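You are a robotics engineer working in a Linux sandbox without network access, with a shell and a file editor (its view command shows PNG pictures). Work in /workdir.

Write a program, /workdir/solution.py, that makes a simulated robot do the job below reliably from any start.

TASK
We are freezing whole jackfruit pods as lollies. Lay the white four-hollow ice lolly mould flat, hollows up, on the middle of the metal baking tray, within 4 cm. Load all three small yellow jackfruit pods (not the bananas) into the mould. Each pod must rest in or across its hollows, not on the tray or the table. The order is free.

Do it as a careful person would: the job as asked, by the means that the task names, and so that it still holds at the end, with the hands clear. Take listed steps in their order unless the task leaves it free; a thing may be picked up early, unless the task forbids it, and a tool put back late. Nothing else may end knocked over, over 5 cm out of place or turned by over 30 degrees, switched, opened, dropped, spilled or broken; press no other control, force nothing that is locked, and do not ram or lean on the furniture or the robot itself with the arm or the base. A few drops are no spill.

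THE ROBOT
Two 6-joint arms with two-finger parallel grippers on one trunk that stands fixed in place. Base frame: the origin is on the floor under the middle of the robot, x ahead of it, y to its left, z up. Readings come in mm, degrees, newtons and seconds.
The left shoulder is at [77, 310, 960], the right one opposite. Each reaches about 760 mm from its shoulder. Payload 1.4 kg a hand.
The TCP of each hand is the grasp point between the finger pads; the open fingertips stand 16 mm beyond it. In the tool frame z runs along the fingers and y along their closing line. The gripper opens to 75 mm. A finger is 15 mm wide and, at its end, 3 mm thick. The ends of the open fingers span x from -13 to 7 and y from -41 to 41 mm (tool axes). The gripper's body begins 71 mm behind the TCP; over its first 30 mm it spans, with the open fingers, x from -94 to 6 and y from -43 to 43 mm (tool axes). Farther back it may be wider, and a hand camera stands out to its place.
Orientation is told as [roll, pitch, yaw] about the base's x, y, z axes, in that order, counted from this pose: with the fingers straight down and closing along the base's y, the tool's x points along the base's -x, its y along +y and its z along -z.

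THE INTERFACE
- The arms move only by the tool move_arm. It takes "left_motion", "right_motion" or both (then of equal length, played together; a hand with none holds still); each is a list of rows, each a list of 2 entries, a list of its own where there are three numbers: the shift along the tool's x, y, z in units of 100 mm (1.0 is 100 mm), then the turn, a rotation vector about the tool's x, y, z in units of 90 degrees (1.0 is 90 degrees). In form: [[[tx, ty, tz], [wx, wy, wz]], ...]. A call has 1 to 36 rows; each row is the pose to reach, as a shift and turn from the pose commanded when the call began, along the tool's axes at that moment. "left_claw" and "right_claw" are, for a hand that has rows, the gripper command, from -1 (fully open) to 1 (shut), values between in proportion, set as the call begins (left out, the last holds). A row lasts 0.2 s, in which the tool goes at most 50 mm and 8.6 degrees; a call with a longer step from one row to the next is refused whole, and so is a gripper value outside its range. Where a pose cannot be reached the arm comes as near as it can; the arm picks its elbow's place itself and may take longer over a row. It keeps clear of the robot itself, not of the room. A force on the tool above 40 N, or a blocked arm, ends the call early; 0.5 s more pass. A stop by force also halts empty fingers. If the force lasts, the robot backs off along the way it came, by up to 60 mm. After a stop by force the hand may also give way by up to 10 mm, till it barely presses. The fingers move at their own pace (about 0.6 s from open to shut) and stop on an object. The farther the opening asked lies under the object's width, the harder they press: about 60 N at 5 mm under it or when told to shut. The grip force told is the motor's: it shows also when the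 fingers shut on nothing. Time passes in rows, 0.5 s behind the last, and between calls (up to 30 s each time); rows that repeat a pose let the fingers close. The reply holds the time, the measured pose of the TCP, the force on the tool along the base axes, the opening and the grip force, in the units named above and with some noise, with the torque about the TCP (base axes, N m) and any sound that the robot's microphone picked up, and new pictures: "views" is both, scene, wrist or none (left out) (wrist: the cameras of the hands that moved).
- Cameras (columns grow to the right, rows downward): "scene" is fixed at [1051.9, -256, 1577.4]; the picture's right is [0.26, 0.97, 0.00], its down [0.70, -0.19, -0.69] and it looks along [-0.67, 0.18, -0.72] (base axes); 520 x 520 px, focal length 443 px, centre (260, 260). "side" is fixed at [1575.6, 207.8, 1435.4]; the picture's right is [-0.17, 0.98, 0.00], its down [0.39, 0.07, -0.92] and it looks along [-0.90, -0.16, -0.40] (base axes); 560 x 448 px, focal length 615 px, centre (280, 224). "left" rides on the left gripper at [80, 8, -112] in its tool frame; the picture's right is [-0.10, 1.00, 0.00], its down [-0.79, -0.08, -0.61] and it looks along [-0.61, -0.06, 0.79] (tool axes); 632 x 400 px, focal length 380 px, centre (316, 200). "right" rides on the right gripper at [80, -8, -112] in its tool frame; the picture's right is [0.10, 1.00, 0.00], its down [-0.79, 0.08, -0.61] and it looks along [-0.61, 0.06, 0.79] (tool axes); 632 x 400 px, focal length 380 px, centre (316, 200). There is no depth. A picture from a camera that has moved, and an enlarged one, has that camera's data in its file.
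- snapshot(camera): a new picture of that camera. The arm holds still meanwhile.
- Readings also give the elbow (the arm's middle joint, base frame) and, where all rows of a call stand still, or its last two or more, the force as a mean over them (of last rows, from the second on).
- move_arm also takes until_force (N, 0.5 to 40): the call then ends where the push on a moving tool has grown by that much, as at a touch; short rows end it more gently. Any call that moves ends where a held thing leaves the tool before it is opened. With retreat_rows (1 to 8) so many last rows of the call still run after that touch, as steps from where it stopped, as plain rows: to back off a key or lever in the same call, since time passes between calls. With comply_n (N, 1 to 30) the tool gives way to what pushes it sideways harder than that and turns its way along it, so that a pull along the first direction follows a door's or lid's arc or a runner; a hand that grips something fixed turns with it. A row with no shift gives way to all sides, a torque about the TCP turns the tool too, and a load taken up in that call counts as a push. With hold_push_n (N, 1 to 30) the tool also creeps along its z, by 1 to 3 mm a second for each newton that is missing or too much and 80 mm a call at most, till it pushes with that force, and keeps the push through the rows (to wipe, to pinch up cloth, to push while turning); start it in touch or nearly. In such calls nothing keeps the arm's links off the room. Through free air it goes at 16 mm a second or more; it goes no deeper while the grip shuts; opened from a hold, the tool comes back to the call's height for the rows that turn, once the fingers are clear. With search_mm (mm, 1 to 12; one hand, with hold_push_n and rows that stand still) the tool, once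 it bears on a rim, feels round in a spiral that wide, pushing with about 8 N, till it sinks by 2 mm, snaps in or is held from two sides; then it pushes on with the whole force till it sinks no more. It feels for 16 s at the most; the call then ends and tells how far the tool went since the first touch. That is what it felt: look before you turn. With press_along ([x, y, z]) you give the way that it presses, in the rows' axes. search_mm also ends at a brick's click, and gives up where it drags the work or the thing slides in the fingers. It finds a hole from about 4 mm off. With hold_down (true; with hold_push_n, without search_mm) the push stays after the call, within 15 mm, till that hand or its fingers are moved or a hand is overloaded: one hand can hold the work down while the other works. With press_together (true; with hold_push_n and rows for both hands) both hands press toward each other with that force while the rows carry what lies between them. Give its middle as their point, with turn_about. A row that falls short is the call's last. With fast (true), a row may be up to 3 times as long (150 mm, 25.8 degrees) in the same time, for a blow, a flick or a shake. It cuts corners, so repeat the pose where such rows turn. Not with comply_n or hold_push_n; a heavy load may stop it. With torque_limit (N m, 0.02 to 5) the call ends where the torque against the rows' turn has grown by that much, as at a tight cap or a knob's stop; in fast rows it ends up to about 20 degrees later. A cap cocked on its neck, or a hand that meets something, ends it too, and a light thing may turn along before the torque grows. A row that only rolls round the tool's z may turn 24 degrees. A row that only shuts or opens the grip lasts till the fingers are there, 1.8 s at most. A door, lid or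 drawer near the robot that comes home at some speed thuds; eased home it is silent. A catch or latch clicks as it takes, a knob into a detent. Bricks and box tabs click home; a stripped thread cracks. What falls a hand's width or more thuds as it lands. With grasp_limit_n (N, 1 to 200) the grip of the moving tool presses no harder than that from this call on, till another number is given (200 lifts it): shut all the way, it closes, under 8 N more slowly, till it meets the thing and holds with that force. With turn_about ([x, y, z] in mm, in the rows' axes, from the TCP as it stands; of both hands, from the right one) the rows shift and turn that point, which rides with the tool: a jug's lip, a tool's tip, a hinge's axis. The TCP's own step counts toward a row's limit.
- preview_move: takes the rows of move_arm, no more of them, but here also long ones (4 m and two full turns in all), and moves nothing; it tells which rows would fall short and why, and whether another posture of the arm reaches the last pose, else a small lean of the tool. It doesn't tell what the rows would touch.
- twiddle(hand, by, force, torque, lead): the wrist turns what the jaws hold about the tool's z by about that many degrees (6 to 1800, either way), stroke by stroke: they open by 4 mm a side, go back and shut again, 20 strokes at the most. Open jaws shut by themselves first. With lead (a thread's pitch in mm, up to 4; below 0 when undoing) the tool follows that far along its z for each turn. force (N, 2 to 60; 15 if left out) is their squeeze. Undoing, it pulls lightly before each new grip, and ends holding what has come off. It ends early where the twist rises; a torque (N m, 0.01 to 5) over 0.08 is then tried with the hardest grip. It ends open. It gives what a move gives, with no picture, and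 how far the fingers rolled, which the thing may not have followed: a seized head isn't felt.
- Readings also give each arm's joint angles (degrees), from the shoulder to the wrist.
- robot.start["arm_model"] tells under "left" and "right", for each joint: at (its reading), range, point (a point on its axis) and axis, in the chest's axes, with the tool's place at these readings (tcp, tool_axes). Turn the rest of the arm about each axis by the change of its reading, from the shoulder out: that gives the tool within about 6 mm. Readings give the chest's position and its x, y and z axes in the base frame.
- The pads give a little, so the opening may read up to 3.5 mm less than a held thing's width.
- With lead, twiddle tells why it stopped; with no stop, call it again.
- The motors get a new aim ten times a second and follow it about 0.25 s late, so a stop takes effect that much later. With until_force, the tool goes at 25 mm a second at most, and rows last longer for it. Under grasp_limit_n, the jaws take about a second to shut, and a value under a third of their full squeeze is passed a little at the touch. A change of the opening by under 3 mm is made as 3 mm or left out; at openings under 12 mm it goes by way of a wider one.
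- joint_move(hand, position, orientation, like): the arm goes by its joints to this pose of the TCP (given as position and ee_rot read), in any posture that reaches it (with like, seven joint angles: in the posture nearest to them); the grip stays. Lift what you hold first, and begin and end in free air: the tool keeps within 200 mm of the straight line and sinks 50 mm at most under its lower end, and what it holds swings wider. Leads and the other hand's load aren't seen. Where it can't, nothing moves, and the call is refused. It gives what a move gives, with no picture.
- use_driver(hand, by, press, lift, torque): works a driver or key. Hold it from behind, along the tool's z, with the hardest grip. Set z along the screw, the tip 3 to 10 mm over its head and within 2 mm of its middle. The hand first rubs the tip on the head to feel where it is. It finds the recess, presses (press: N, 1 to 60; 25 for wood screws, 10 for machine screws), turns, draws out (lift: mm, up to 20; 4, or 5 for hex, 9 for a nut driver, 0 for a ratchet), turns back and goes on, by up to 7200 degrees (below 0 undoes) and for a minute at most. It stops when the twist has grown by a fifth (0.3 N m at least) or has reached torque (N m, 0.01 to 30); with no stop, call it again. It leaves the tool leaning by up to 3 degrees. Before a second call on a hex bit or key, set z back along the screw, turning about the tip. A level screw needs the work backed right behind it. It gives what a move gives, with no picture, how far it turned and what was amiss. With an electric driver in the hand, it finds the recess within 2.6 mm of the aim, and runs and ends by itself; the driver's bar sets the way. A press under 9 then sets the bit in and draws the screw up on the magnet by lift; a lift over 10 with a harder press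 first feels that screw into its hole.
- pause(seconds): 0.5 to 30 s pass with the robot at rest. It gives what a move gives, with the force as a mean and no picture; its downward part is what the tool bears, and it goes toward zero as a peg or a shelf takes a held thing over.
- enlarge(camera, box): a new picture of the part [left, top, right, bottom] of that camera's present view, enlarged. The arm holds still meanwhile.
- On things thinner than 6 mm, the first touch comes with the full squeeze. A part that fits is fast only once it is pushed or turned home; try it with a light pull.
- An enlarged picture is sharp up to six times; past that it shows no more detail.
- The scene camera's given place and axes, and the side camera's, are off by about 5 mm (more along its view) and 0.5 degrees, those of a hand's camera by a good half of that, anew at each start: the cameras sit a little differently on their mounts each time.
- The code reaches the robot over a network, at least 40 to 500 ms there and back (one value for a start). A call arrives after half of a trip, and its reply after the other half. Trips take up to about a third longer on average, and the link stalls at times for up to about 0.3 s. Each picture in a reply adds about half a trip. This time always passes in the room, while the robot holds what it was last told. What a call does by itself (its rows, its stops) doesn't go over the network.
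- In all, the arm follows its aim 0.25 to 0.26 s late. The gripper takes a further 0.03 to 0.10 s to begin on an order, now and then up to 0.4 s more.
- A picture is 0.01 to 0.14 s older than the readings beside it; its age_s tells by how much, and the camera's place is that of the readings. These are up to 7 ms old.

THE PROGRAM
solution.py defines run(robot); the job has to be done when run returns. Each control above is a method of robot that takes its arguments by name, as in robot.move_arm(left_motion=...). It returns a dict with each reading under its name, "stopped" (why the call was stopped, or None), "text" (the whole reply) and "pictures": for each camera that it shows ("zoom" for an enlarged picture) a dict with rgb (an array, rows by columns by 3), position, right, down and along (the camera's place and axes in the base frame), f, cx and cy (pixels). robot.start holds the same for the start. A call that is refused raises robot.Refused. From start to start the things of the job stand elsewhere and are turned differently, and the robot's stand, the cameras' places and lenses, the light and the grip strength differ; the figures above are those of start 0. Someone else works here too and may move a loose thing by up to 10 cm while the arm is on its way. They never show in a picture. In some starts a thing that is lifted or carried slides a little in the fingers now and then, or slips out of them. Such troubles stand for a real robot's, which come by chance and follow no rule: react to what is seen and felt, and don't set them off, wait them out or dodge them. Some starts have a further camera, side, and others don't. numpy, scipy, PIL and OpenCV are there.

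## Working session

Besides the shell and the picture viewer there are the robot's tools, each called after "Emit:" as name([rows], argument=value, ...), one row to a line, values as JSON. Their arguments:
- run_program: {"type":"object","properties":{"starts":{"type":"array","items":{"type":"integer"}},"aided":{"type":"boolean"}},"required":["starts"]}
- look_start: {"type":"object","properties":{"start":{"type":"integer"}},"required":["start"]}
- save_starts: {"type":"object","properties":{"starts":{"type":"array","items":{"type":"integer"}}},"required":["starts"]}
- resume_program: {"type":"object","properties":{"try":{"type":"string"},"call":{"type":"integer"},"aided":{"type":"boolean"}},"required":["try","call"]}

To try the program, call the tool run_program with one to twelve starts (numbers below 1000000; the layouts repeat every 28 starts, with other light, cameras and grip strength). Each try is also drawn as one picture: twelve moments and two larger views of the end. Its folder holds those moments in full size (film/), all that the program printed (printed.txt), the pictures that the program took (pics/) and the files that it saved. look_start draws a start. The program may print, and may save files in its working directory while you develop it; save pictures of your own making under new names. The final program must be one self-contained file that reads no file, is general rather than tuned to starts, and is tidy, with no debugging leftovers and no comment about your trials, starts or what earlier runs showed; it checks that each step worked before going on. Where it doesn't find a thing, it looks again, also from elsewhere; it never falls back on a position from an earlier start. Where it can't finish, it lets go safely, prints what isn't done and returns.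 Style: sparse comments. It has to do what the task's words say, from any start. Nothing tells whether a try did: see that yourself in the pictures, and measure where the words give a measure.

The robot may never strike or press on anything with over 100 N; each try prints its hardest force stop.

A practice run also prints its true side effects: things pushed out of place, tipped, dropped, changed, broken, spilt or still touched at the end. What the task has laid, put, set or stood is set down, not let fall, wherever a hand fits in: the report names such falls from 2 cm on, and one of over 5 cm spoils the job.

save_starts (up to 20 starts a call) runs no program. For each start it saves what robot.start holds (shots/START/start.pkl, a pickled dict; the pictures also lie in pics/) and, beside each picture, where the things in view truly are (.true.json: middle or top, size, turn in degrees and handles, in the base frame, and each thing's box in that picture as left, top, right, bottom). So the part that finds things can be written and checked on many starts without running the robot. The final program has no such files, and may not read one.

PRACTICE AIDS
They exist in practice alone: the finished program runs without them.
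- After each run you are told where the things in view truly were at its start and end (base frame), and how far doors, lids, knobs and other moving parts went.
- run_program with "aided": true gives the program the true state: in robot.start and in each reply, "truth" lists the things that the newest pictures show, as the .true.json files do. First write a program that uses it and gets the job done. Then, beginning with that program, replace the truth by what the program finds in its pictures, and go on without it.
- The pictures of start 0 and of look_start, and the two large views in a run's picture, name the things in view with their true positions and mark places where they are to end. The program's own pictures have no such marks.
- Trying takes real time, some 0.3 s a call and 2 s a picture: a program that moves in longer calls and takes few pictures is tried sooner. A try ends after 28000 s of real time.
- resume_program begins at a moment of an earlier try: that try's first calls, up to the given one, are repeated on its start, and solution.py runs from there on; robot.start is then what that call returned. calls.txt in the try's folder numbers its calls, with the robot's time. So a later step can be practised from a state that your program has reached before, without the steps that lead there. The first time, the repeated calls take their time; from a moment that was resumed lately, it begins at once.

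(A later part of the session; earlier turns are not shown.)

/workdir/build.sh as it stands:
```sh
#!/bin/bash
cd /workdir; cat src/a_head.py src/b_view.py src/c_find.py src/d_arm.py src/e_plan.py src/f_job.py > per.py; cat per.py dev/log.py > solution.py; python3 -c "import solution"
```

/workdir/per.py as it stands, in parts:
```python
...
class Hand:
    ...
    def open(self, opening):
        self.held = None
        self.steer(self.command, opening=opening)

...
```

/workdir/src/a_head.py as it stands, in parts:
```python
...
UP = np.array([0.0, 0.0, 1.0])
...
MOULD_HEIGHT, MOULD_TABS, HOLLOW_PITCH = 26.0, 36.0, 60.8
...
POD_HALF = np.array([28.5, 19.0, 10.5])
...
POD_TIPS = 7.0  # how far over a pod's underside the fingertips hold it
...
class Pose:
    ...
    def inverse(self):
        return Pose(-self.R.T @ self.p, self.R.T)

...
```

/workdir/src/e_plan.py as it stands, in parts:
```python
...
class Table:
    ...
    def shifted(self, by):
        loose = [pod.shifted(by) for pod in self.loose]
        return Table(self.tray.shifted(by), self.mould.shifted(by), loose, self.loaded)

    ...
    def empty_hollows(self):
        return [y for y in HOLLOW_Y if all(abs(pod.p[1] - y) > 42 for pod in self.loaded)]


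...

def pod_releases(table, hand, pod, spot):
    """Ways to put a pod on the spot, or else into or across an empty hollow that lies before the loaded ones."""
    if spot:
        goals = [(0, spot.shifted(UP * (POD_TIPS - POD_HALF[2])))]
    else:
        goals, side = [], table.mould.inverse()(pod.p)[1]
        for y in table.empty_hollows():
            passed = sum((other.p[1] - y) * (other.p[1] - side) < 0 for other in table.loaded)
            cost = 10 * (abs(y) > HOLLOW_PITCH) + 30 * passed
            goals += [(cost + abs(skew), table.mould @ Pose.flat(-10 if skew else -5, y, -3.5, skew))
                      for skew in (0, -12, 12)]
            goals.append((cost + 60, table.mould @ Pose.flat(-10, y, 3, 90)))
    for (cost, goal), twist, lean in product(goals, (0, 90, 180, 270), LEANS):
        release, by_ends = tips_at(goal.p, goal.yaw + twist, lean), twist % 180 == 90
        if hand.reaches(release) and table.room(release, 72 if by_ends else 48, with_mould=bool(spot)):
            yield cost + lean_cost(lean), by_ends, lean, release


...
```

```bash
cd /workdir; python3 - <<'E'
e=open('src/e_plan.py').read()
old=e[e.index('def pod_releases'):e.index('            goals += [(cost + abs(skew)')]
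new='''def hollow_cost(table, pod, y):
    """A middle hollow leaves an end wall free to pinch, and no pod should be carried over a loaded one."""
    def on_the_way(places):
        return sum((place - y) * (table.mould.inverse()(pod.p)[1] - y) > 0 for place in places)

    to_come = on_the_way(table.mould.inverse()(other.p)[1] for other in table.loose)
    passed = on_the_way(other.p[1] for other in table.loaded) + max(0, to_come - on_the_way(table.empty_hollows()))
    return 10 * (abs(y) > HOLLOW_PITCH) + 30 * passed


def pod_releases(table, hand, pod, spot):
    """Ways to put a pod on the spot, or else into or across an empty hollow."""
    if spot:
        goals = [(0, spot.shifted(UP * (POD_TIPS - POD_HALF[2])))]
    else:
        goals = []
        for y in table.empty_hollows():
            cost = hollow_cost(table, pod, y)
'''
open('src/e_plan.py','w').write(e.replace(old,new))
E
./build.sh; python3 t15.py | awk '/^[0-9]/{printf "\n%s %s %s:",$1,$2,$3} /^ +P/{sub(/.*->/,"");printf " |%s %s %s %s %s",$1,$2,$3,$5,$6} /FAIL/{print}'
```

```text
0 530.0 -100.0: |[ 545. -130. y-0 l18 |[ 545. -191. y-0 l15 |[543. -70. 844.] l24 True
1 530.0 50.0: |[543. 80. 844.] l24 True |[540. 20. 843.] l36 True |[542. -41. 844.] l27 True
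2 580.0 -50.0: |[591. -80. 843.] l33 True |[ 592. -141. y-0 l27 |[590. 41. 843.] l36 True
3 480.0 50.0: |[496. 80. 844.] l12 True |[492. 20. 844.] l27 True |[495. -41. 844.] l18 True
4 580.0 -100.0: |[ 588. -130. y-0 l27 |[ 589. -191. y-0 l24 |[587. -70. 843.] l33 True
5 530.0 -50.0: |[543. -80. 844.] l24 True |[ 545. -141. y-0 l18 |[542. 41. 844.] l27 True
6 630.0 -150.0: |[ 640. -180. y-0 l36 |[ 641. -241. y-0 l33 |[ 639. -120. y-0 l39
7 480.0 -100.0: |[ 498. -130. y-0 l6 |[ 499. -191. y-0 l3 |[496. -70. 844.] l12 True
9 530.0 0.0: |[542. -30. 844.] l27 True |[542. 30. 844.] l27 True |[544. -91. 844.] l21 True
17 530.0 -150.0: |[ 545. -180. y-0 l15 |[ 545. -120. y-0 l18 |[ 546. -241. y-0 l12
19 630.0 0.0: |[635. 93. 843.] l39 True |[633. -33. 842.] l45 True |[635. -93. 843.] l39 True
20 480.0 -50.0: |[496. -80. 844.] l12 True |[ 498. -141. y-0 l6 |[495. 41. 844.] l18 True
22 580.0 -150.0: |[ 593. -180. y-0 l24 |[ 592. -120. y-0 l30 |[ 593. -241. y-0 l24
26 480.0 0.0: |[495. -30. 844.] l18 True |[495. 30. 844.] l18 True |[496. -91. 844.] l12 True
```

Emit:
run_program(starts=[6,11,22,1])

```text
start 6: the program ran to its end; ended at 572 s after 389 calls; force stops 0; side effects: none; picture: runs/009_start6/film.png
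truly, at the start (base frame, mm): ice lolly mould middle [651.0, 200.0, 813.0], turned -90.0 degrees; tray top [630.0, -150.0, 804.0], turned -90.0 degrees; jackfruit pod middle [539.0, -387.0, 810.0], turned 0.0 degrees; jackfruit pod middle [518.0, 111.0, 810.0], turned -90.0 degrees; jackfruit pod middle [559.0, -480.0, 811.0], turned 0.0 degrees; baking tray middle [630.0, -150.0, 809.0], turned -90.0 degrees
truly, at the end (base frame, mm): ice lolly mould middle [633.0, -156.0, 817.0], turned -90.0 degrees; tray top [630.0, -151.0, 804.0], turned -90.0 degrees; jackfruit pod middle [655.0, -184.0, 816.0], turned 13.0 degrees; jackfruit pod middle [518.0, 111.0, 810.0], turned -90.0 degrees; jackfruit pod middle [654.0, -249.0, 816.0], turned -10.0 degrees
truly, parts that move: cutlery drawer slides from 0 (shut) to 340 (open) mm: 0 at the start, 0 to 0 on the way, 0 at the end; dial turns from 0 (shut) to 355 (open) degrees: 0 at the start, 0 to 0 on the way, 0 at the end; linen drawer slides from 0 (shut) to 340 (open) mm: 0 at the start, 0 to 0 on the way, 0 at the end
Starting afresh: the mould is not where it was
Starting afresh: the pod is not where it was
Starting afresh: the pod is not where it was
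Starting afresh: the pod is not where it was
Starting afresh: the pod is not where it was
Starting afresh: the pod is not where it was
Starting afresh: the pod is not where it was
Starting afresh: the pod is not where it was
Starting afresh: the pod is not where it was
Starting afresh: the pod is not where it was
Starting afresh: the pod is not where it was
Starting afresh: the pod is not where it was
Starting afresh: the pod is not where it was
Starting afresh: the pod is not where it was
Starting afresh: the pod is not where it was
Starting afresh: the pod is not where it was
Not done: only 2 of 3 pods are in the mould

start 11: the program ran to its end; ended at 571 s after 372 calls; force stops 0; side effects: none; picture: runs/009_start11/film.png
truly, at the start (base frame, mm): ice lolly mould middle [551.0, 350.0, 813.0], turned -90.0 degrees; tray top [530.0, 0.0, 804.0], turned -90.0 degrees; jackfruit pod middle [439.0, -237.0, 810.0], turned 0.0 degrees; jackfruit pod middle [418.0, 261.0, 810.0], turned -90.0 degrees; jackfruit pod middle [459.0, -330.0, 811.0], turned 0.0 degrees; baking tray middle [530.0, 0.0, 809.0], turned -90.0 degrees; linen drawer middle [607.0, -195.0, 698.0], slid to 0.0 (shut 0.0, open 340.0)
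truly, at the end (base frame, mm): ice lolly mould middle [534.0, 8.0, 817.0], turned -90.0 degrees; tray top [530.0, 0.0, 804.0], turned -90.0 degrees; jackfruit pod middle [559.0, -21.0, 816.0], turned 5.0 degrees; jackfruit pod middle [549.0, 38.0, 815.0], turned -170.0 degrees; jackfruit pod middle [462.0, -338.0, 811.0], turned -76.0 degrees
truly, parts that move: linen drawer slides from 0 (shut) to 340 (open) mm: 0 at the start, 0 to 0 on the way, 0 at the end; cutlery drawer slides from 0 (shut) to 340 (open) mm: 0 at the start, 0 to 0 on the way, 0 at the end; dial turns from 0 (shut) to 355 (open) degrees: 0 at the start, 0 to 0 on the way, 0 at the end
Starting afresh: the mould is not where it was
Starting afresh: the right hand lost what it held
Starting afresh: the pod is not where it was
Starting afresh: the right hand's grip missed
While letting go: the right arm stopped: stopped in row 2 (right hand): the held thing left the tool; the commanded pose is now the measured one
Starting afresh: the right hand lost what it held
Starting afresh: the pod is not where it was
Starting afresh: the right hand lost what it held
Starting afresh: the right hand's grip missed
Starting afresh: the right hand lost what it held
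Starting afresh: the right hand lost what it held
Starting afresh: the right hand's grip missed
While letting go: the right arm stopped: stopped in row 3 (right hand): the held thing left the tool; the commanded pose is now the measured one
Starting afresh: the right hand lost what it held
Starting afresh: the right hand lost what it held
Starting afresh: the right hand lost what it held
Starting afresh: the right hand lost what it held
Starting afresh: the right hand lost what it held
Starting afresh: the right hand lost what it held
Not done: only 2 of 3 pods are in the mould

start 22: the program ran to its end; ended at 177 s after 142 calls; force stops 0; side effects: none; picture: runs/009_start22/film.png
truly, at the start (base frame, mm): ice lolly mould middle [601.0, 200.0, 813.0], turned -90.0 degrees; tray top [580.0, -150.0, 804.0], turned -90.0 degrees; jackfruit pod middle [489.0, -387.0, 810.0], turned 0.0 degrees; jackfruit pod middle [468.0, 111.0, 810.0], turned -90.0 degrees; jackfruit pod middle [509.0, -480.0, 811.0], turned 0.0 degrees; baking tray middle [580.0, -150.0, 809.0], turned -90.0 degrees
truly, at the end (base frame, mm): ice lolly mould middle [581.0, -148.0, 817.0], turned -89.0 degrees; tray top [580.0, -150.0, 804.0], turned -90.0 degrees; jackfruit pod middle [602.0, -177.0, 816.0], turned 8.0 degrees; jackfruit pod middle [586.0, -119.0, 815.0], turned -168.0 degrees; jackfruit pod middle [601.0, -240.0, 816.0], turned -9.0 degrees
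truly, parts that move: cutlery drawer slides from 0 (shut) to 340 (open) mm: 0 at the start, 0 to 0 on the way, 0 at the end; dial turns from 0 (shut) to 355 (open) degrees: 0 at the start, 0 to 0 on the way, 0 at the end; linen drawer slides from 0 (shut) to 340 (open) mm: 0 at the start, 0 to 0 on the way, 0 at the end
Done: the mould is on the tray with all three pods in it.

start 1: the program ran to its end; ended at 518 s after 364 calls; force stops 0; side effects: none; picture: runs/009_start1/film.png
truly, at the start (base frame, mm): ice lolly mould middle [551.0, 400.0, 813.0], turned -90.0 degrees; tray top [530.0, 50.0, 804.0], turned -90.0 degrees; jackfruit pod middle [439.0, -187.0, 810.0], turned 0.0 degrees; jackfruit pod middle [418.0, 311.0, 810.0], turned -90.0 degrees; jackfruit pod middle [459.0, -280.0, 811.0], turned 0.0 degrees; baking tray middle [530.0, 50.0, 809.0], turned -90.0 degrees
truly, at the end (base frame, mm): ice lolly mould middle [535.0, 48.0, 817.0], turned -91.0 degrees; tray top [530.0, 50.0, 804.0], turned -90.0 degrees; jackfruit pod middle [561.0, 19.0, 816.0], turned 8.0 degrees; jackfruit pod middle [547.0, 79.0, 815.0], turned -170.0 degrees; jackfruit pod middle [465.0, -291.0, 811.0], turned -82.0 degrees
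truly, parts that move: cutlery drawer slides from 0 (shut) to 340 (open) mm: 0 at the start, 0 to 0 on the way, 0 at the end; dial turns from 0 (shut) to 355 (open) degrees: 0 at the start, 0 to 0 on the way, 0 at the end; linen drawer slides from 0 (shut) to 340 (open) mm: 0 at the start, 0 to 0 on the way, 0 at the end
Starting afresh: the mould is not in the hand's view
Starting afresh: the mould is not in the hand's view
Starting afresh: the pod is not where it was
Starting afresh: the right arm stopped: stopped in row 1 (right hand): the held thing left the tool; the commanded pose is now the measured one
While letting go: the right hand lost what it held
Starting afresh: the right arm stopped: stopped in row 1 (right hand): the held thing left the tool; the commanded pose is now the measured one
While letting go: the right hand lost what it held
Starting afresh: the right arm stopped: stopped in row 1 (right hand): the held thing left the tool; the commanded pose is now the measured one
While letting go: the right hand lost what it held
Starting afresh: the right hand lost what it held
Starting afresh: the right hand lost what it held
Starting afresh: the right hand lost what it held
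Starting afresh: the right arm stopped: stopped in row 1 (right hand): the held thing left the tool; the commanded pose is now the measured one
While letting go: the right hand lost what it held
Starting afresh: the right arm stopped: stopped in row 1 (right hand): the held thing left the tool; the commanded pose is now the measured one
While letting go: the right hand lost what it held
Starting afresh: the right hand lost what it held
Starting afresh: the right hand lost what it held
Starting afresh: the right hand lost what it held
Starting afresh: the right hand lost what it held
Starting afresh: the right hand lost what it held
Starting afresh: the right hand's grip missed
Not done: only 2 of 3 pods are in the mould
```

```bash
cd /workdir && ls && ls runs | tail -12 && wc -l src/*.py && cat build.sh && cat dev/log.py && cat show.py
```

```text
build.sh
dev
kin.py
lib0.py
m.png
mont.py
outl.py
per.py
pics
rect.py
runs
shots
show.py
solution.py
src
start0
t1.py
t10.py
t11.py
t12.py
t13.py
t14.py
t15.py
t16.py
t17.py
t18.py
t19.py
t2.py
t20.py
t21.py
t22.py
t23.py
t24.py
t3.py
t4.py
t5.py
t6.py
t7.py
t8.py
t9.py
tab.py
v
vis0.py
005_start3
005_start6
006_start1
007_start0
008_start11
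008_start19
008_start2
008_start6
009_start1
009_start11
009_start22
009_start6
  114 src/a_head.py
  197 src/b_view.py
   98 src/c_find.py
  216 src/d_arm.py
  221 src/e_plan.py
  298 src/f_job.py
 1144 total
#!/bin/bash
cd /workdir; cat src/a_head.py src/b_view.py src/c_find.py src/d_arm.py src/e_plan.py src/f_job.py > per.py; cat per.py dev/log.py > solution.py; python3 -c "import solution"


# ---- development footer
import pickle as _pickle, time as _time
_run = run
_LOG = []
class _Proxy:
    def __init__(s, r): s._r = r; s.start = r.start; s.Refused = r.Refused; _LOG.append(('start', {}, r.start))
    def __getattr__(s, n):
        f = getattr(s._r, n)
        def g(**kw):
            o = f(**kw); _LOG.append((n, kw, o)); return o
        return g
def note(*a): _LOG.append(('note', {}, ' '.join(str(np.round(x, 1)) if isinstance(x, (np.ndarray, float)) else str(x) for x in a)))
def _spy(cls, name, text):
    f = getattr(cls, name)
    def g(self, *a, **k):
        try:
            r = f(self, *a, **k)
        except Exception as e:
            note(name, 'RAISED', repr(e)); raise
        note(name, *text(self, r, *a, **k)); return r
    setattr(cls, name, g)
def _P(p): return f'{np.round(p.p, 1)} yaw {p.yaw:.1f} tilt {p.tilt:.1f}'
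_spy(Hand, 'go', lambda s, r, t, *a, **k: (s.name, _P(t), 'miss', s.pose.p - t.p, 'open', s.opening, 'lag', s.command.p[2] - s.read.p[2], '' if r else 'SHORT'))
_spy(Hand, 'open', lambda s, r, o: (s.name, o, s.opening))
_spy(Job, 'survey', lambda s, r: ('=====', 'off', float(r.off_middle()), 'loose', len(r.loose), 'loaded', [np.round([*p.p[:2], wrap(p.yaw, 180)]).tolist() for p in r.loaded], 'rel', (r.mould([-18, 0, 0]) - r.tray.p)[:2]))
for _n in ('lay_mould', 'move_pod'): _spy(Job, _n, lambda *a: ('ok',))
_spy(Hand, 'grip', lambda s, r, *a, **k: (s.name, s.opening))
_spy(Hand, 'learn', lambda s, r, *a, **k: (s.name, s.errors))
def _wrapf(name, text):
    f = globals()[name]
    def g(*a, **k):
        t = _time.process_time(); r = f(*a, **k); note(name, text(r), f'{_time.process_time() - t:.1f}s'); return r
    globals()[name] = g
for _n in ('find_tray', 'find_mould', 'find_mould_closely'): _wrapf(_n, lambda f: f'{_P(f.pose)} agree {f.agree:.2f} seen {f.seen:.2f}')
_wrapf('find_pods', lambda r: '; '.join(_P(p) for p in r))
_spy(Job, 'next_step', lambda s, r, t: (r and f'{"MOULD" if r.thing is t.mould else "POD"} {r.hand.name} cost {r.cost:.0f} grasp {_P(r.grasp)} o{r.opening} release {_P(r.release)} {r.hollow}',))
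def run(robot):
    try:
        _run(_Proxy(robot))
    finally:
        _pickle.dump(_LOG, open('log.pkl', 'wb'))
        open('notes.txt', 'w').write('\n'.join(f'{i} {o}' if n == 'note' else f'{i} [{n}] {o.get("stopped") or ""}' for i, (n, k, o) in enumerate(_LOG) if n != 'move_arm' or o.get('stopped')))
import sys,glob
for d in sorted(glob.glob('runs/'+sys.argv[1]+'*')):
    print('#####',d); print(open(d+'/printed.txt').read().strip()[-600:])
    for l in open(d+'/notes.txt'):
        if '[snapshot]' in l or '[enlarge]' in l: continue
        if len(sys.argv)>2 and not any(k in l for k in sys.argv[2].split('|')): continue
        print(' '.join(l.replace('find_mould_closely','CLOSE').replace(' tilt 0.0','').split())[:230])
```

```bash
cd /workdir && cat src/a_head.py src/b_view.py
```

```text
"""Lay the lolly mould on the middle of the baking tray and load three jackfruit pods into it.

Lengths are in mm, angles in degrees. The fixed cameras find things roughly; every grasp and
every release is aimed with the camera of the hand that makes it.
"""
from dataclasses import dataclass, field, replace
from itertools import product

import cv2
import numpy as np
from scipy.interpolate import splev, splprep
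from scipy.ndimage import gaussian_filter1d, map_coordinates
from scipy.optimize import least_squares
from scipy.spatial.transform import Rotation

HANDS = ("left", "right")
TABLE_Z = 800.0
WORK_MIDDLE, WORK_HALF = np.array([560.0, 0.0]), np.array([290.0, 680.0])
UP = np.array([0.0, 0.0, 1.0])
FINGERS_DOWN = np.diag([-1.0, 1.0, -1.0])

TRAY_HALF = np.array([130.0, 180.0])
TRAY_FLOOR_HALF = np.array([112.5, 162.5])
TRAY_RIM, TRAY_FLOOR = 18.0, 4.0

# Mould frame: origin in the middle of the top face, x along the hollows, away from the stick tabs.
MOULD_HALF = np.array([49.0, 120.3])
MOULD_HEIGHT, MOULD_TABS, HOLLOW_PITCH = 26.0, 36.0, 60.8
MOULD_MIDDLES = np.array([[0.0, 0.0, 0.0], [-49.0, 0.0, 0.0]])  # with or without its tabs, the middle is between
HOLLOW_Y = (np.arange(4) - 1.5) * HOLLOW_PITCH
WALL_Y = np.array([-117.0, -HOLLOW_PITCH, 0.0, HOLLOW_PITCH, 117.0])
HOLLOW_SIDE = [(45.0, 0), (44.6, 3.9), (43.8, 7.9), (42.1, 12.1), (38.5, 16), (32.4, 19.1), (24.5, 20.7),
               (16.4, 21.5), (8.8, 22), (1.3, 22.4), (-6.5, 22.8), (-15, 23), (-24.4, 22.9), (-32.9, 21),
               (-38.5, 17.2), (-41.2, 12.6), (-41.8, 8), (-42, 3.9), (-42, 0)]

POD_HALF = np.array([28.5, 19.0, 10.5])

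# A finger's outline as its camera sees it: tool x, distance out from the pad, tool z.
FINGER = np.array([(-50, 1.9, -34.7), (-7.3, 0.1, 14.9), (6.5, 0.1, 16), (6.5, 2.7, 16), (6.3, 7.6, -10.7),
                   (6.7, 24.6, -52)])
TIP = np.array([0.0, 0.0, 16.0])
CAMERA = np.array([80.0, 0.0, -112.0])
FULL_OPENING = 75.0

PARKED = np.array([270.0, 450.0, 980.0])
CLEAR_Z = TABLE_Z + 85
LEANS = range(0, 52, 3)
STAGE, CLEARANCE = 36.0, 12.0  # of a carried thing's way
CARRIED_MOULD = TABLE_Z + TRAY_RIM + CLEARANCE + 2 + MOULD_HEIGHT

PODS = 3
CENTRED = 34.0  # how far from the tray's middle the mould's may be measured
MOULD_GRIP, POD_GRIP = 40.0, 4.0  # newtons
POD_TIPS = 7.0  # how far over a pod's underside the fingertips hold it
MOST_STEPS = 20


# ---------------------------------------------------------------- geometry

def turn(axis, degrees):
    return Rotation.from_euler(axis, degrees, degrees=True).as_matrix()


def rotvec(R):
    return Rotation.from_matrix(R).as_rotvec(degrees=True)


def from_rotvec(w):
    return Rotation.from_rotvec(w, degrees=True).as_matrix()


def wrap(angle, period=360.0):
    return (angle + period / 2) % period - period / 2


def grid(half, n):
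    return np.array([(a * half[0], b * half[1], 0) for a, b in product(np.linspace(-1, 1, n), repeat=2)])


def tool_axes(yaw, lean):
    """Fingers down, turned by yaw, their tips leaning forward; the closing line stays level."""
    return turn("z", yaw) @ turn("y", -lean) @ FINGERS_DOWN


@dataclass(eq=False)
class Pose:
    p: np.ndarray
    R: np.ndarray = field(default_factory=lambda: np.eye(3))

    @staticmethod
    def flat(x, y, z, yaw):
        return Pose(np.array([x, y, z], float), turn("z", yaw))

    def __call__(self, points):
        return np.asarray(points, float) @ self.R.T + self.p

    def __matmul__(self, other):
        return Pose(self(other.p), self.R @ other.R)

    def inverse(self):
        return Pose(-self.R.T @ self.p, self.R.T)

    def shifted(self, by):
        return Pose(self.p + by, self.R)

    @property
    def yaw(self):
        return float(np.degrees(np.arctan2(-self.R[0, 1], self.R[1, 1])))

    @property
    def tilt(self):
        return float(np.degrees(np.arccos(min(1.0, abs(self.R[2, 2])))))


# ---------------------------------------------------------------- pictures

@dataclass
class View:
    """A picture with its camera (x right, y down, z along) and the pixels that show the room."""
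    rgb: np.ndarray
    camera: Pose
    f: float
    centre: np.ndarray
    clear: np.ndarray

    @staticmethod
    def of(picture):
        axes = np.array([picture[k] for k in ("right", "down", "along")], float).T
        camera = Pose(np.array(picture["position"], float), Rotation.from_matrix(axes).as_matrix())
        rgb = np.ascontiguousarray(picture["rgb"], np.uint8)
        return View(rgb, camera, float(picture["f"]), np.array([picture["cx"], picture["cy"]], float),
                    np.ones(rgb.shape[:2], np.uint8))

    def project(self, points):
        q = (np.asarray(points, float) - self.camera.p) @ self.camera.R
        return self.centre + self.f * q[..., :2] / np.maximum(q[..., 2:], 1e-3)

    def on_plane(self, pixels, z):
        q = (np.asarray(pixels, float) - self.centre) / self.f
        ray = np.concatenate([q, np.ones_like(q[..., :1])], -1) @ self.camera.R.T
        return self.camera.p + ray * (z - self.camera.p[2]) / np.minimum(ray[..., 2:], -1e-3)

    def shows(self, pixels):
        return map_coordinates(self.clear, [pixels[..., 1] - 0.5, pixels[..., 0] - 0.5], order=0) > 0

    def from_above(self, image, x, y, z):
        """The image laid on the grid x by y at height z, and where the grid is in view."""
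        uv = self.project(np.stack(np.broadcast_arrays(x[:, None], y, z), -1)).clip(-9, 9999).astype(np.float32)
        top = cv2.remap(image, uv[..., 0] - 0.5, uv[..., 1] - 0.5, cv2.INTER_LINEAR, borderMode=cv2.BORDER_REPLICATE)
        return top, self.shows(uv).astype(np.uint8)

    def grey(self):
        return self.rgb.astype(np.float32).mean(2)

    def balanced(self):
        """The colours, scaled so that the worktop comes out as (1, 1, 1)."""
        rgb = cv2.GaussianBlur(self.rgb.astype(np.float32), (0, 0), 0.8) + 1
        sample = rgb[::4, ::4][self.clear[::4, ::4] > 0]
        sample = sample[sample.mean(1) >= np.median(sample.mean(1))]
        blueness = sample[:, 2] / sample[:, 0]
        return rgb / np.median(sample[blueness >= np.percentile(blueness, 60)], axis=0)

    def greys_only(self):
        """The view without the floor, the black robot and coloured things."""
        rgb = self.balanced()
        other = (rgb[..., 0] > 1.25 * rgb[..., 2] + 0.02) | (rgb.mean(2) < 0.3)
        other = cv2.morphologyEx(other.astype(np.uint8), cv2.MORPH_OPEN, np.ones((3, 3)))
        return replace(self, clear=self.clear & (1 - cv2.dilate(other, np.ones((5, 5)))))


@dataclass
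class Edges:
    """Points on a thing's edges with tangents; if sided, the brighter side lies to the tangent's right."""
    points: np.ndarray
    tangents: np.ndarray
    sided: bool

    @staticmethod
    def along(lines, step, sided=True):
        points, tangents = [], []
        for line in lines:
            line = np.asarray(line, float)
            line = np.pad(line, ((0, 0), (0, 3 - line.shape[1])))
            run = np.r_[0, np.cumsum(np.linalg.norm(np.diff(line, axis=0), axis=1))]
            n = max(1, round(run[-1] / step))
            at = (np.arange(n) + 0.5) * run[-1] / n
            k = np.searchsorted(run, at) - 1
            tangent = (line[k + 1] - line[k]) / (run[k + 1] - run[k])[:, None]
            points.append(line[k] + tangent * (at - run[k])[:, None])
            tangents.append(tangent)
        return Edges(np.vstack(points), np.vstack(tangents), sided)


def mould_edges():
    side = np.array(HOLLOW_SIDE, float)
    spline, _ = splprep(np.r_[side, side[-2::-1] * [1, -1]].T, s=0, per=True)
    hollow = np.array(splev(np.linspace(0, 1, 200), spline)).T
    a, b = MOULD_HALF
    lines = [hollow + [0, y] for y in HOLLOW_Y]
    lines += [[(a, b - 9), (a, 9 - b)], [(a - 9, -b), (9 - a, -b)], [(9 - a, b), (a - 9, b)]]
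    lines += [[(-a, y + 12), (-a, y + HOLLOW_PITCH - 12)] for y in HOLLOW_Y[:3]]
    return Edges.along(lines, 3.0)


def rounded_box(half, radius, z):
    outline = []
    for k, signs in enumerate([(1, 1), (-1, 1), (-1, -1), (1, -1)]):
        t = np.radians(90 * k + np.linspace(0, 90, 10))
        corner = (half - radius) * signs + radius * np.c_[np.cos(t), np.sin(t)]
        outline += [(x, y, z) for x, y in corner]
    return outline + outline[:1]


def tray_edges(eye=None):
    """The rim's two edges and, given the eye's place in the tray's frame, the floor's where it shows."""
    inner = TRAY_HALF - 6.5
    rim = Edges.along([rounded_box(TRAY_HALF, 20, -1.5), rounded_box(inner, 14, 0)], 4.0, sided=False)
    if eye is None:
        return rim
    floor = Edges.along([rounded_box(TRAY_FLOOR_HALF, 8, TRAY_FLOOR - TRAY_RIM)], 4.0)
    ray = eye - floor.points
    shown = (abs(floor.points - ray * floor.points[:, 2:] / ray[:, 2:])[:, :2] < inner - 5).all(1)
    return Edges(np.r_[rim.points, floor.points[shown]], np.r_[rim.tangents, floor.tangents[shown]], False)


def finger_edges(opening):
    one = FINGER + [0, opening / 2, 0]
    return Edges.along([one[::-1], one * [1, -1, 1]], 0.8)


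MOULD_EDGES = mould_edges()


@dataclass
class Fit:
    pose: Pose
    agree: float  # share of the visible edge points that lie on an edge of the picture
    seen: float  # share of the edge points that are visible

    @property
    def score(self):
        return self.agree * np.sqrt(self.seen)


def fit_edges(view, edges, pose, spread, pivot=None, reach=8.0):
    """Move pose till the edges lie on the picture's; spread is its doubt in x, y, z and turns about pivot."""
    grey = cv2.GaussianBlur(view.grey(), (0, 0), 0.6)
    prior = np.diag(np.asarray(spread, float) ** -2.0)
    pivot = pose.p if pivot is None else pivot
    moved = np.zeros(6)
    for span in np.maximum(reach * np.array([1, 0.7, 0.5, 0.3, 0.2, 0.1]), 2.5):
        X = pose(edges.points)
        uv = view.project(X)
        t = view.project(X + 0.1 * edges.tangents @ pose.R.T) - uv
        normal = np.c_[-t[:, 1], t[:, 0]] / (np.linalg.norm(t, axis=1, keepdims=True) + 1e-9)
        s = 0.5 * np.arange(-int(2 * span) - 4, int(2 * span) + 5)
        probes = uv[:, None] + s[:, None] * normal[:, None]
        profile = map_coordinates(grey, [probes[..., 1] - 0.5, probes[..., 0] - 0.5], order=1, mode="nearest")
        shown = view.shows(probes)
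        rise = 2 * gaussian_filter1d(profile, 1.2, order=1) / (profile.mean(1, keepdims=True) + 20) * shown
        rise = rise if edges.sided else abs(rise)
        k = np.argmax((rise * np.exp(-0.5 * (s / span) ** 2))[:, 2:-2], 1) + 2
        before, peak, after = (rise[np.arange(len(k)), k + d] for d in (-1, 0, 1))
        offset = s[k] + 0.5 * np.clip(0.5 * (before - after) / np.minimum(before - 2 * peak + after, -1e-6), -1, 1)
        visible = shown[:, len(s) // 2]
        found = visible & (peak > 0.012) & (peak >= before) & (peak >= after)
        motions = list(np.eye(3)) + [np.cross(np.radians(axis), X - pivot - moved[:3]) for axis in np.eye(3)]
        J = np.stack([((view.project(X + 0.01 * m) - uv) * normal).sum(1) * 100 for m in motions], 1)
        step = np.zeros(6)
        for scale in np.maximum(span * np.array([1, 0.6, 0.4, 0.3]), 0.8):
            weight = 0.1 * found * np.minimum(peak / 0.04, 1) / (1 + ((offset - J @ step) / scale) ** 2) ** 2
            step = np.linalg.solve(J.T @ (weight[:, None] * J) + prior, J.T @ (weight * offset) - prior @ moved)
        R, about = from_rotvec(step[3:]), pivot + moved[:3]
        pose = Pose(R @ (pose.p - about) + about + step[:3], R @ pose.R)
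        moved += step
    agree = (found * np.exp(-0.5 * (offset - J @ step) ** 2)).sum() / max(visible.sum(), 1)
    return Fit(pose, float(agree), float(visible.mean()))


def search_edges(view, edges, z, centre, half, yaws, cell=3.0, keep=5):
    """Likeliest flat poses of a thing whose edges lie at height z, within half (x, y) of centre."""
    def directions(g):
        return g if edges.sided else np.stack([g[..., 0] ** 2 - g[..., 1] ** 2, 2 * g[..., 0] * g[..., 1]], -1)

    r = int(np.linalg.norm(edges.points, axis=1).max() / cell) + 2
    n = (np.asarray(half) * np.ones(2) / cell).astype(int)
    x, y = (centre[i] + cell / 2 * np.arange(-2 * (n[i] + r), 2 * (n[i] + r) + 1) for i in (0, 1))
    top, shown = view.from_above(view.grey(), x, y, z)
    top = cv2.GaussianBlur(np.log(top + 20), (0, 0), 2.0)[::2, ::2]
    shown = cv2.erode(shown[::2, ::2], np.ones((3, 3)))
    slope = np.dstack(np.gradient(top)) * shown[..., None]
    slope = directions(slope / np.sqrt((slope ** 2).sum(2, keepdims=True) + 0.02 ** 2)).astype(np.float32)
    peaks = []
    for yaw in yaws:
        R = turn("z", yaw)
        at = np.rint((edges.points @ R.T)[:, :2] / cell).astype(int) + r
        template = np.zeros((2 * r + 1, 2 * r + 1, 2), np.float32)
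        np.add.at(template, tuple(at.T), directions(np.cross(edges.tangents @ R.T, UP)[:, :2]))
        match = cv2.matchTemplate(slope, template, cv2.TM_CCORR)
        tops = np.argwhere(match == cv2.dilate(match, np.ones((9, 9))))
        for i, j in tops[np.argsort(-match[tuple(tops.T)])[:3]]:
            peaks.append((match[i, j], centre[0] + cell * (i - n[0]), centre[1] + cell * (j - n[1]), yaw))
    best = []
    for _, px, py, yaw in sorted(peaks, reverse=True):
        if all(np.hypot(px - q.p[0], py - q.p[1]) > 15 or abs(wrap(yaw - q.yaw)) > 12 for q in best):
            best.append(Pose.flat(px, py, z, yaw))
            if len(best) == keep:
                break
    return best
```

```bash
cd /workdir && cat src/c_find.py
```

```text
# ---------------------------------------------------------------- finding things

def yellowness(view):
    red, green, blue = np.moveaxis(view.balanced(), 2, 0)
    return (green - blue) / (red + 0.05) * (red > 0.25) * (green < 0.97 * red) * (green > 0.6 * red)


def hull_area(points):
    return cv2.contourArea(cv2.convexHull(points))


def cut_at_waist(points):
    """The blob's two parts if it has a waist, as two pods that touch do; else the blob."""
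    sides = [along > limit for along in (points @ turn("z", angle)[:2, 0] for angle in range(0, 180, 10))
             for limit in np.percentile(along, range(35, 66, 5))]
    parts = min(([points[side], points[~side]] for side in sides), key=lambda parts: sum(map(hull_area, parts)))
    return parts if sum(map(hull_area, parts)) < 0.93 * hull_area(points) else [points]


def find_pods(view, z, centre, half, whole=True):
    """Poses (x along the length) of yellow things of a pod's size, as ellipsoids with their middles at height z."""
    x, y = (np.arange(c - h, c + h) for c, h in zip(centre, half * np.ones(2)))
    yellow, shown = view.from_above(yellowness(view), x, y, z)
    yellow *= shown
    border = cv2.erode(shown, np.ones((5, 5)), borderValue=0) == 0
    strong = cv2.morphologyEx((yellow > 0.3).astype(np.uint8), cv2.MORPH_CLOSE, np.ones((7, 7)))
    _, labels, boxes, _ = cv2.connectedComponentsWithStats(strong)
    blobs, pods = [], []
    for k in np.flatnonzero((boxes[:, 4] > 250) & (boxes[:, 4] < 5500)):
        blob = labels == k
        if np.percentile(yellow[blob], 75) < 0.38 or whole and border[blob].any():
            continue
        pale = blob.astype(np.uint8)
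        for _ in range(6):
            pale = cv2.dilate(pale, np.ones((3, 3))) & ((yellow > 0.2) | blob)
        points = np.argwhere(pale).astype(np.int32)
        blobs += cut_at_waist(points) if hull_area(points) > 2900 else [points]
    for points in blobs:
        m = cv2.moments(cv2.convexHull(points))
        middle = np.array([x[0] + m["m10"] / m["m00"], y[0] + m["m01"] / m["m00"], z])
        slant = (middle - view.camera.p)[:2] / (view.camera.p[2] - z)
        shape = 4 * np.array([[m["mu20"], m["mu11"]], [m["mu11"], m["mu02"]]]) / m["m00"]
        squares, axes = np.linalg.eigh(shape - POD_HALF[2] ** 2 * np.outer(slant, slant))
        size = np.sqrt(np.maximum(squares[::-1], 1))
        if 15 < size[0] < 42 and 7 < size[1] < 30 and np.linalg.norm(slant) < 3:
            pods.append(Pose.flat(*middle, np.degrees(np.arctan2(axes[1, 1], axes[0, 1]))))
    return pods


def best(fits):
    return max(fits, key=lambda fit: fit.score)


def at_height(view, pose, z):
    """The pose laid flat and moved along its line of sight to height z."""
    return Pose.flat(*view.on_plane(view.project(pose.p), z), pose.yaw)


def fit_roughly(view, edges, pose):
    reach = np.clip(7 * view.f / np.linalg.norm(pose.p - view.camera.p), 3, 10)
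    return fit_edges(view, edges, pose, (15, 15, 15, 1.5, 1.5, 3), reach=reach)


def find_tray(view, centre, half, yaws, cell):
    """The tray, sought at three heights because the camera is not quite where it is said to be."""
    def refine(pose):
        return fit_roughly(view, tray_edges(pose.inverse()(view.camera.p)), pose)

    z = TABLE_Z + TRAY_RIM
    fit = best(refine(pose) for offset in (-22, 0, 22)
               for pose in search_edges(view, tray_edges(), z + offset, centre, half, yaws, cell, 4))
    fit = best(refine(fit.pose.shifted(step)) for step in grid((6, 6), 3))
    return replace(fit, pose=at_height(view, fit.pose, z))


def find_mould(view, z, centre, half, yaws, cell):
    fit = best(fit_roughly(view, MOULD_EDGES, pose)
               for pose in search_edges(view, MOULD_EDGES, z, centre, half, yaws, cell, 6))
    return replace(fit, pose=at_height(view, fit.pose, z))


def find_mould_closely(view, guess, pivot):
    """The mould's full pose in a hand's picture; it may have tipped about the pivot, or lie elsewhere."""
    def refine(pose):
        return fit_edges(view, MOULD_EDGES, pose, (6, 6, 6, 4, 4, 4), pivot, 14)

    yellow = cv2.dilate((yellowness(view) > 0.3).astype(np.uint8), np.ones((9, 9)))
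    view = replace(view, clear=view.clear & (1 - yellow))
    fit = refine(guess)
    if fit.agree < 0.8:
        tips = [from_rotvec(guess.R @ angles) for angles in np.r_[grid((3, 6), 3), grid((7, 8), 3)]]
        fit = best(refine(Pose(pivot, R) @ guess.shifted(-pivot)) for R in tips)
    if fit.agree < 0.75:
        poses = search_edges(view, MOULD_EDGES, guess.p[2], guess.p, 130, guess.yaw + np.arange(0, 360, 4), 2.0, 8)
        fit = best([fit] + [other for other in map(refine, poses) if other.agree > max(fit.agree, 0.6) + 0.05])
    return best([fit, refine(fit.pose)])
```

```bash
cd /workdir && cat src/d_arm.py
```

```text
# ---------------------------------------------------------------- arms

class Setback(Exception):
    """A step did not work; the job is looked at afresh."""


class Reach:
    """Closed-form check of how much room an arm's joints have left at a pose."""

    def __init__(self, model, chest):
        base, shoulder, _, elbow, pitch, swing, roll = chest(model["point"])
        tool = chest @ Pose(np.array(model["tcp"], float), np.array(model["tool_axes"], float).T)
        wrist = roll + tool.R[:, 2] * ((swing - roll) @ tool.R[:, 2])
        self.base = np.r_[base[:2], shoulder[2]]
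        self.wrist = tool.inverse()(wrist)
        self.links = np.linalg.norm(np.diff([self.base, shoulder, elbow, pitch, wrist], axis=0), axis=1)
        self.pitch_limit, self.roll_limit = model["range"][4][1], model["range"][6][1]
        self.pitch_zero = self.posture(tool)[1] - model["at"][4]

    def plane(self, tool):
        """The wrist from the arm's base, the way the arm stretches out and the way its neck points."""
        w = tool(self.wrist) - self.base
        out = np.r_[w[:2], 0] / np.hypot(*w[:2])
        return w, out, np.arctan2(tool.R[:, 2] @ out, tool.R[2, 2]) % (2 * np.pi)

    def posture(self, tool):
        hip, upper, fore, neck = self.links
        w, out, pointing = self.plane(tool)
        r, h = w @ out - hip - neck * np.sin(pointing), w[2] - neck * np.cos(pointing)
        d = np.hypot(r, h)
        forearm = np.arctan2(r, h) + np.arccos(np.clip((d * d + fore ** 2 - upper ** 2) / (2 * d * fore), -1, 1))
        swing_axis = out * np.cos(pointing) - UP * np.sin(pointing)
        roll = np.arccos(np.clip(tool.R[:, 0] @ swing_axis, -1, 1))
        return upper + fore - d, np.degrees(pointing - forearm), np.degrees(roll)

    def slack(self, tool):
        """About how many mm are left to the nearest limit."""
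        stretch, pitch, roll = self.posture(tool)
        return min(stretch, 3 * (self.pitch_limit - abs(pitch - self.pitch_zero)), 2 * (self.roll_limit - roll))

    def wrist_motions(self, tool):
        """Shift and turn of the tool for one degree of each of the three wrist joints."""
        w, out, pointing = self.plane(tool)
        neck, side = out * np.sin(pointing) + UP * np.cos(pointing), np.cross(UP, out)
        axes = np.array([side, np.cross(side, neck), tool.R[:, 2]])
        levers = tool.p - self.base - w + np.outer([self.links[3], 0, 0], neck)
        return np.c_[np.cross(np.radians(axes), levers), axes]


class Hand:
    """An arm with its camera. It takes and gives true poses: the readings' errors are learnt by sight."""

    def __init__(self, robot, name):
        self.robot, self.name = robot, name
        start = robot.start
        chest = Pose(np.array(start["chest position"], float), np.array(start["chest axes"], float).T)
        self.reach = Reach(start["arm_model"][name], chest)
        self.side = np.sign(self.reach.base[1])
        self.errors = np.zeros(4)  # of the three wrist joints and of the height
        self.doubt = np.diag([4.0, 4.0, 4.0, 2.0]) ** 2
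        self.mount = Fit(Pose(np.zeros(3)), 0.0, 0.0)
        self.note(start)
        self.command = self.read
        self.rising_lag = 11.0  # how far the tool stays under its command when it rises
        self.held = None  # the width of what the fingers hold
        self.taken_at = None
        self.find_fingers(start["pictures"][name])

    def note(self, reply):
        R = Rotation.from_euler("xyz", reply[self.name + "_ee_rot"], degrees=True).as_matrix()
        self.read = Pose(np.array(reply[self.name + "_position"], float), R @ FINGERS_DOWN)
        self.opening = reply[self.name + "_opening"]

    def error_motions(self, tool):
        motions = self.reach.wrist_motions(tool)
        motions[:, :3] -= self.reach.wrist_motions(Pose(tool.p, FINGERS_DOWN))[:, :3]
        return np.r_[motions, [np.r_[UP, 0, 0, 0]]]

    def corrected(self, read):
        error = self.errors @ self.error_motions(read)
        return Pose(read.p + error[:3], from_rotvec(error[3:]) @ read.R)

    def reading_at(self, tool):
        read = tool
        for _ in range(2 * self.errors.any()):
            read = tool @ self.corrected(read).inverse() @ read
        return read

    def reaches(self, tool, margin=20.0):
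        """Whether the tool can get to this pose and be lifted from it."""
        read = self.reading_at(tool)
        return min(self.reach.slack(read), self.reach.slack(read.shifted(35 * UP))) > margin

    @property
    def pose(self):
        return self.corrected(self.read)

    def learn(self, seen, z, yaw):
        """Correct the errors by a thing that is seen at one pose but known to lie level at this height and yaw."""
        turn_error = rotvec(turn("z", yaw) @ seen.R.T)
        lever = seen.p - self.pose.p
        motions = self.error_motions(self.read)
        rise = motions[:, 2] + np.cross(np.radians(motions[:, 3:]), lever)[:, 2]
        H = np.c_[motions[:, 3:], rise].T
        self.doubt = self.doubt + np.diag([0.6, 0.6, 0.6, 1.0]) ** 2
        noise = np.diag([0.5, 0.5, 1.5 + 0.3 * abs(turn_error[2]), 1.0]) ** 2
        weight, surprise = np.linalg.inv(H @ self.doubt @ H.T + noise), np.r_[turn_error, z - seen.p[2]]
        if surprise @ weight @ surprise < 20:
            gain = self.doubt @ H.T @ weight
            self.errors = self.errors + gain @ surprise
            self.doubt = self.doubt - gain @ H @ self.doubt

    def tool_view(self, picture):
        view = View.of(picture)
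        return replace(view, camera=self.read.inverse() @ view.camera)

    def find_fingers(self, picture):
        """The fingers' outline in the picture tells how the camera really sits on its mount."""
        view = self.tool_view(picture)
        fits = [fit_edges(view, finger_edges(self.opening), Pose(np.array(start, float)), (4, 4, 4, 0.1, 0.1, 0.1),
                          view.camera.p, 12) for start in ((0, 0, 0), (5, 0, -4), (-5, 0, 4))]
        self.mount = best(fits + [self.mount])

    def view(self, picture):
        view = self.tool_view(picture)
        view.camera = self.mount.pose.inverse() @ view.camera
        finger = np.r_[FINGER, [(7, 26, -70), (7, 0, -75), (-94, 0, -70)]] + [0, self.opening / 2, 0]
        body = [(7, -75, -66), (7, 75, -66), (7, 75, -100), (7, -75, -100)]
        for outline in (finger, finger * [1, -1, 1], body):
            cv2.fillPoly(view.clear, [np.rint(view.project(outline)).astype(np.int32)], 0)
        return replace(view, camera=self.pose @ view.camera, clear=cv2.erode(view.clear, np.ones((9, 9))))

    def look(self):
        return self.view(self.robot.snapshot(camera=self.name)["pictures"][self.name])

    def steer(self, command, pace=40.0, opening=None, **options):
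        """Lead the commanded pose along a straight line, pace mm a row."""
        step = self.command.inverse() @ command
        w = rotvec(step.R)
        n = int(np.clip(np.ceil(max(np.linalg.norm(step.p) / pace, np.linalg.norm(w) / 8)), 1, 36))
        options[self.name + "_motion"] = [[(step.p * k / n / 100).tolist(), (w * k / n / 90).tolist()]
                                          for k in [*range(1, n + 1)] + [n] * (opening is not None and n == 1)]
        if opening is not None:
            options[self.name + "_claw"] = 1 - 2 * min(opening, FULL_OPENING) / FULL_OPENING
        reply = self.robot.move_arm(**options)
        self.note(reply)
        self.command = self.read if reply["stopped"] or "out of reach" in reply["text"] else command
        if self.held and self.opening < 0.5 * self.held:
            self.held = None
            raise Setback(f"the {self.name} hand lost what it held")
        if reply["stopped"]:
            raise Setback(f"the {self.name} arm stopped: {reply['stopped']}")

    def go(self, target, aside=15.0, above=30.0, pace=40.0, opening=None, lag=None):
        """Move to within aside mm of the target and at most above mm over it; tell whether the hand got there.

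        The soft joints trail their command, so it is set lag mm above the target and then corrected by the readings.
        """
        goal = self.reading_at(target)
        way = goal.p - self.read.p
        if lag is None:
            lag = self.rising_lag * (way[2] > -10 or above > 10)
        if opening is not None or np.linalg.norm(way) > 15 or np.linalg.norm(rotvec(goal.R @ self.read.R.T)) > 6:
            self.steer(goal.shifted(lag * UP), pace, opening)
        for _ in range(4):
            miss, w = goal.p - self.read.p, goal.R @ self.read.R.T
            along, across, rise = miss @ turn("z", target.yaw)
            if abs(along) < 1.5 * aside and abs(across) < aside and -above < rise < 3:
                break
            miss[2] = rise if rise > 0 else 0.8 * rise if above < 10 or -rise > above else 0
            command = Pose(self.command.p + miss, w @ self.command.R)
            if abs(command.p - goal.p).max() > 30 or command.p[2] < goal.p[2] - 20:
                break
            self.steer(command)
        if way[2] > 15:
            self.rising_lag = np.clip(self.command.p[2] - self.read.p[2], 6, 25)
        miss = goal.p - self.read.p
        return np.hypot(*miss[:2]) < 2 * aside + 4 and -above - 3 < miss[2] < 8

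    def must_go(self, target, *limits, **options):
        if not self.go(target, *limits, **options):
            raise Setback(f"the {self.name} hand did not get to its place")

    def hover(self, target, opening=None):
        self.must_go(target, 4, 15, opening=opening)

    def carry(self, target, height):
        """Lift, then go to over the target in short stages that keep close to height(place)."""
        self.must_go(Pose(np.r_[self.pose.p[:2], height(self.pose.p)], self.pose.R), 8, pace=15)
        start = self.pose
        stages = int(np.linalg.norm((target.p - start.p)[:2]) / STAGE) + 1
        w = rotvec(target.R @ start.R.T)
        for share in np.arange(1, stages + 1) / stages:
            place = start.p + share * (target.p - start.p)
            self.must_go(Pose(np.r_[place[:2], height(place)], from_rotvec(share * w) @ start.R), 8,
                         lag=self.command.p[2] - self.read.p[2])

    def grip(self, force, least, most):
        self.steer(self.command, opening=0, grasp_limit_n=force)
        if not least < self.opening < most:
            raise Setback(f"the {self.name} hand's grip missed")
        self.held, self.taken_at = self.opening, self.pose

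    def open(self, opening):
        self.held = None
        self.steer(self.command, opening=opening)

    def rise(self, z, opening=None):
        if self.pose.p[2] < z - 5:
            self.go(Pose(np.r_[self.pose.p[:2], z], self.pose.R), 6, pace=20, opening=opening)

    def park(self):
        place = Pose(PARKED * [1, self.side, 1], FINGERS_DOWN)
        if np.linalg.norm(self.pose.p - place.p) > 50:
            self.rise(CLEAR_Z)
            self.go(place, 30, opening=FULL_OPENING)
```

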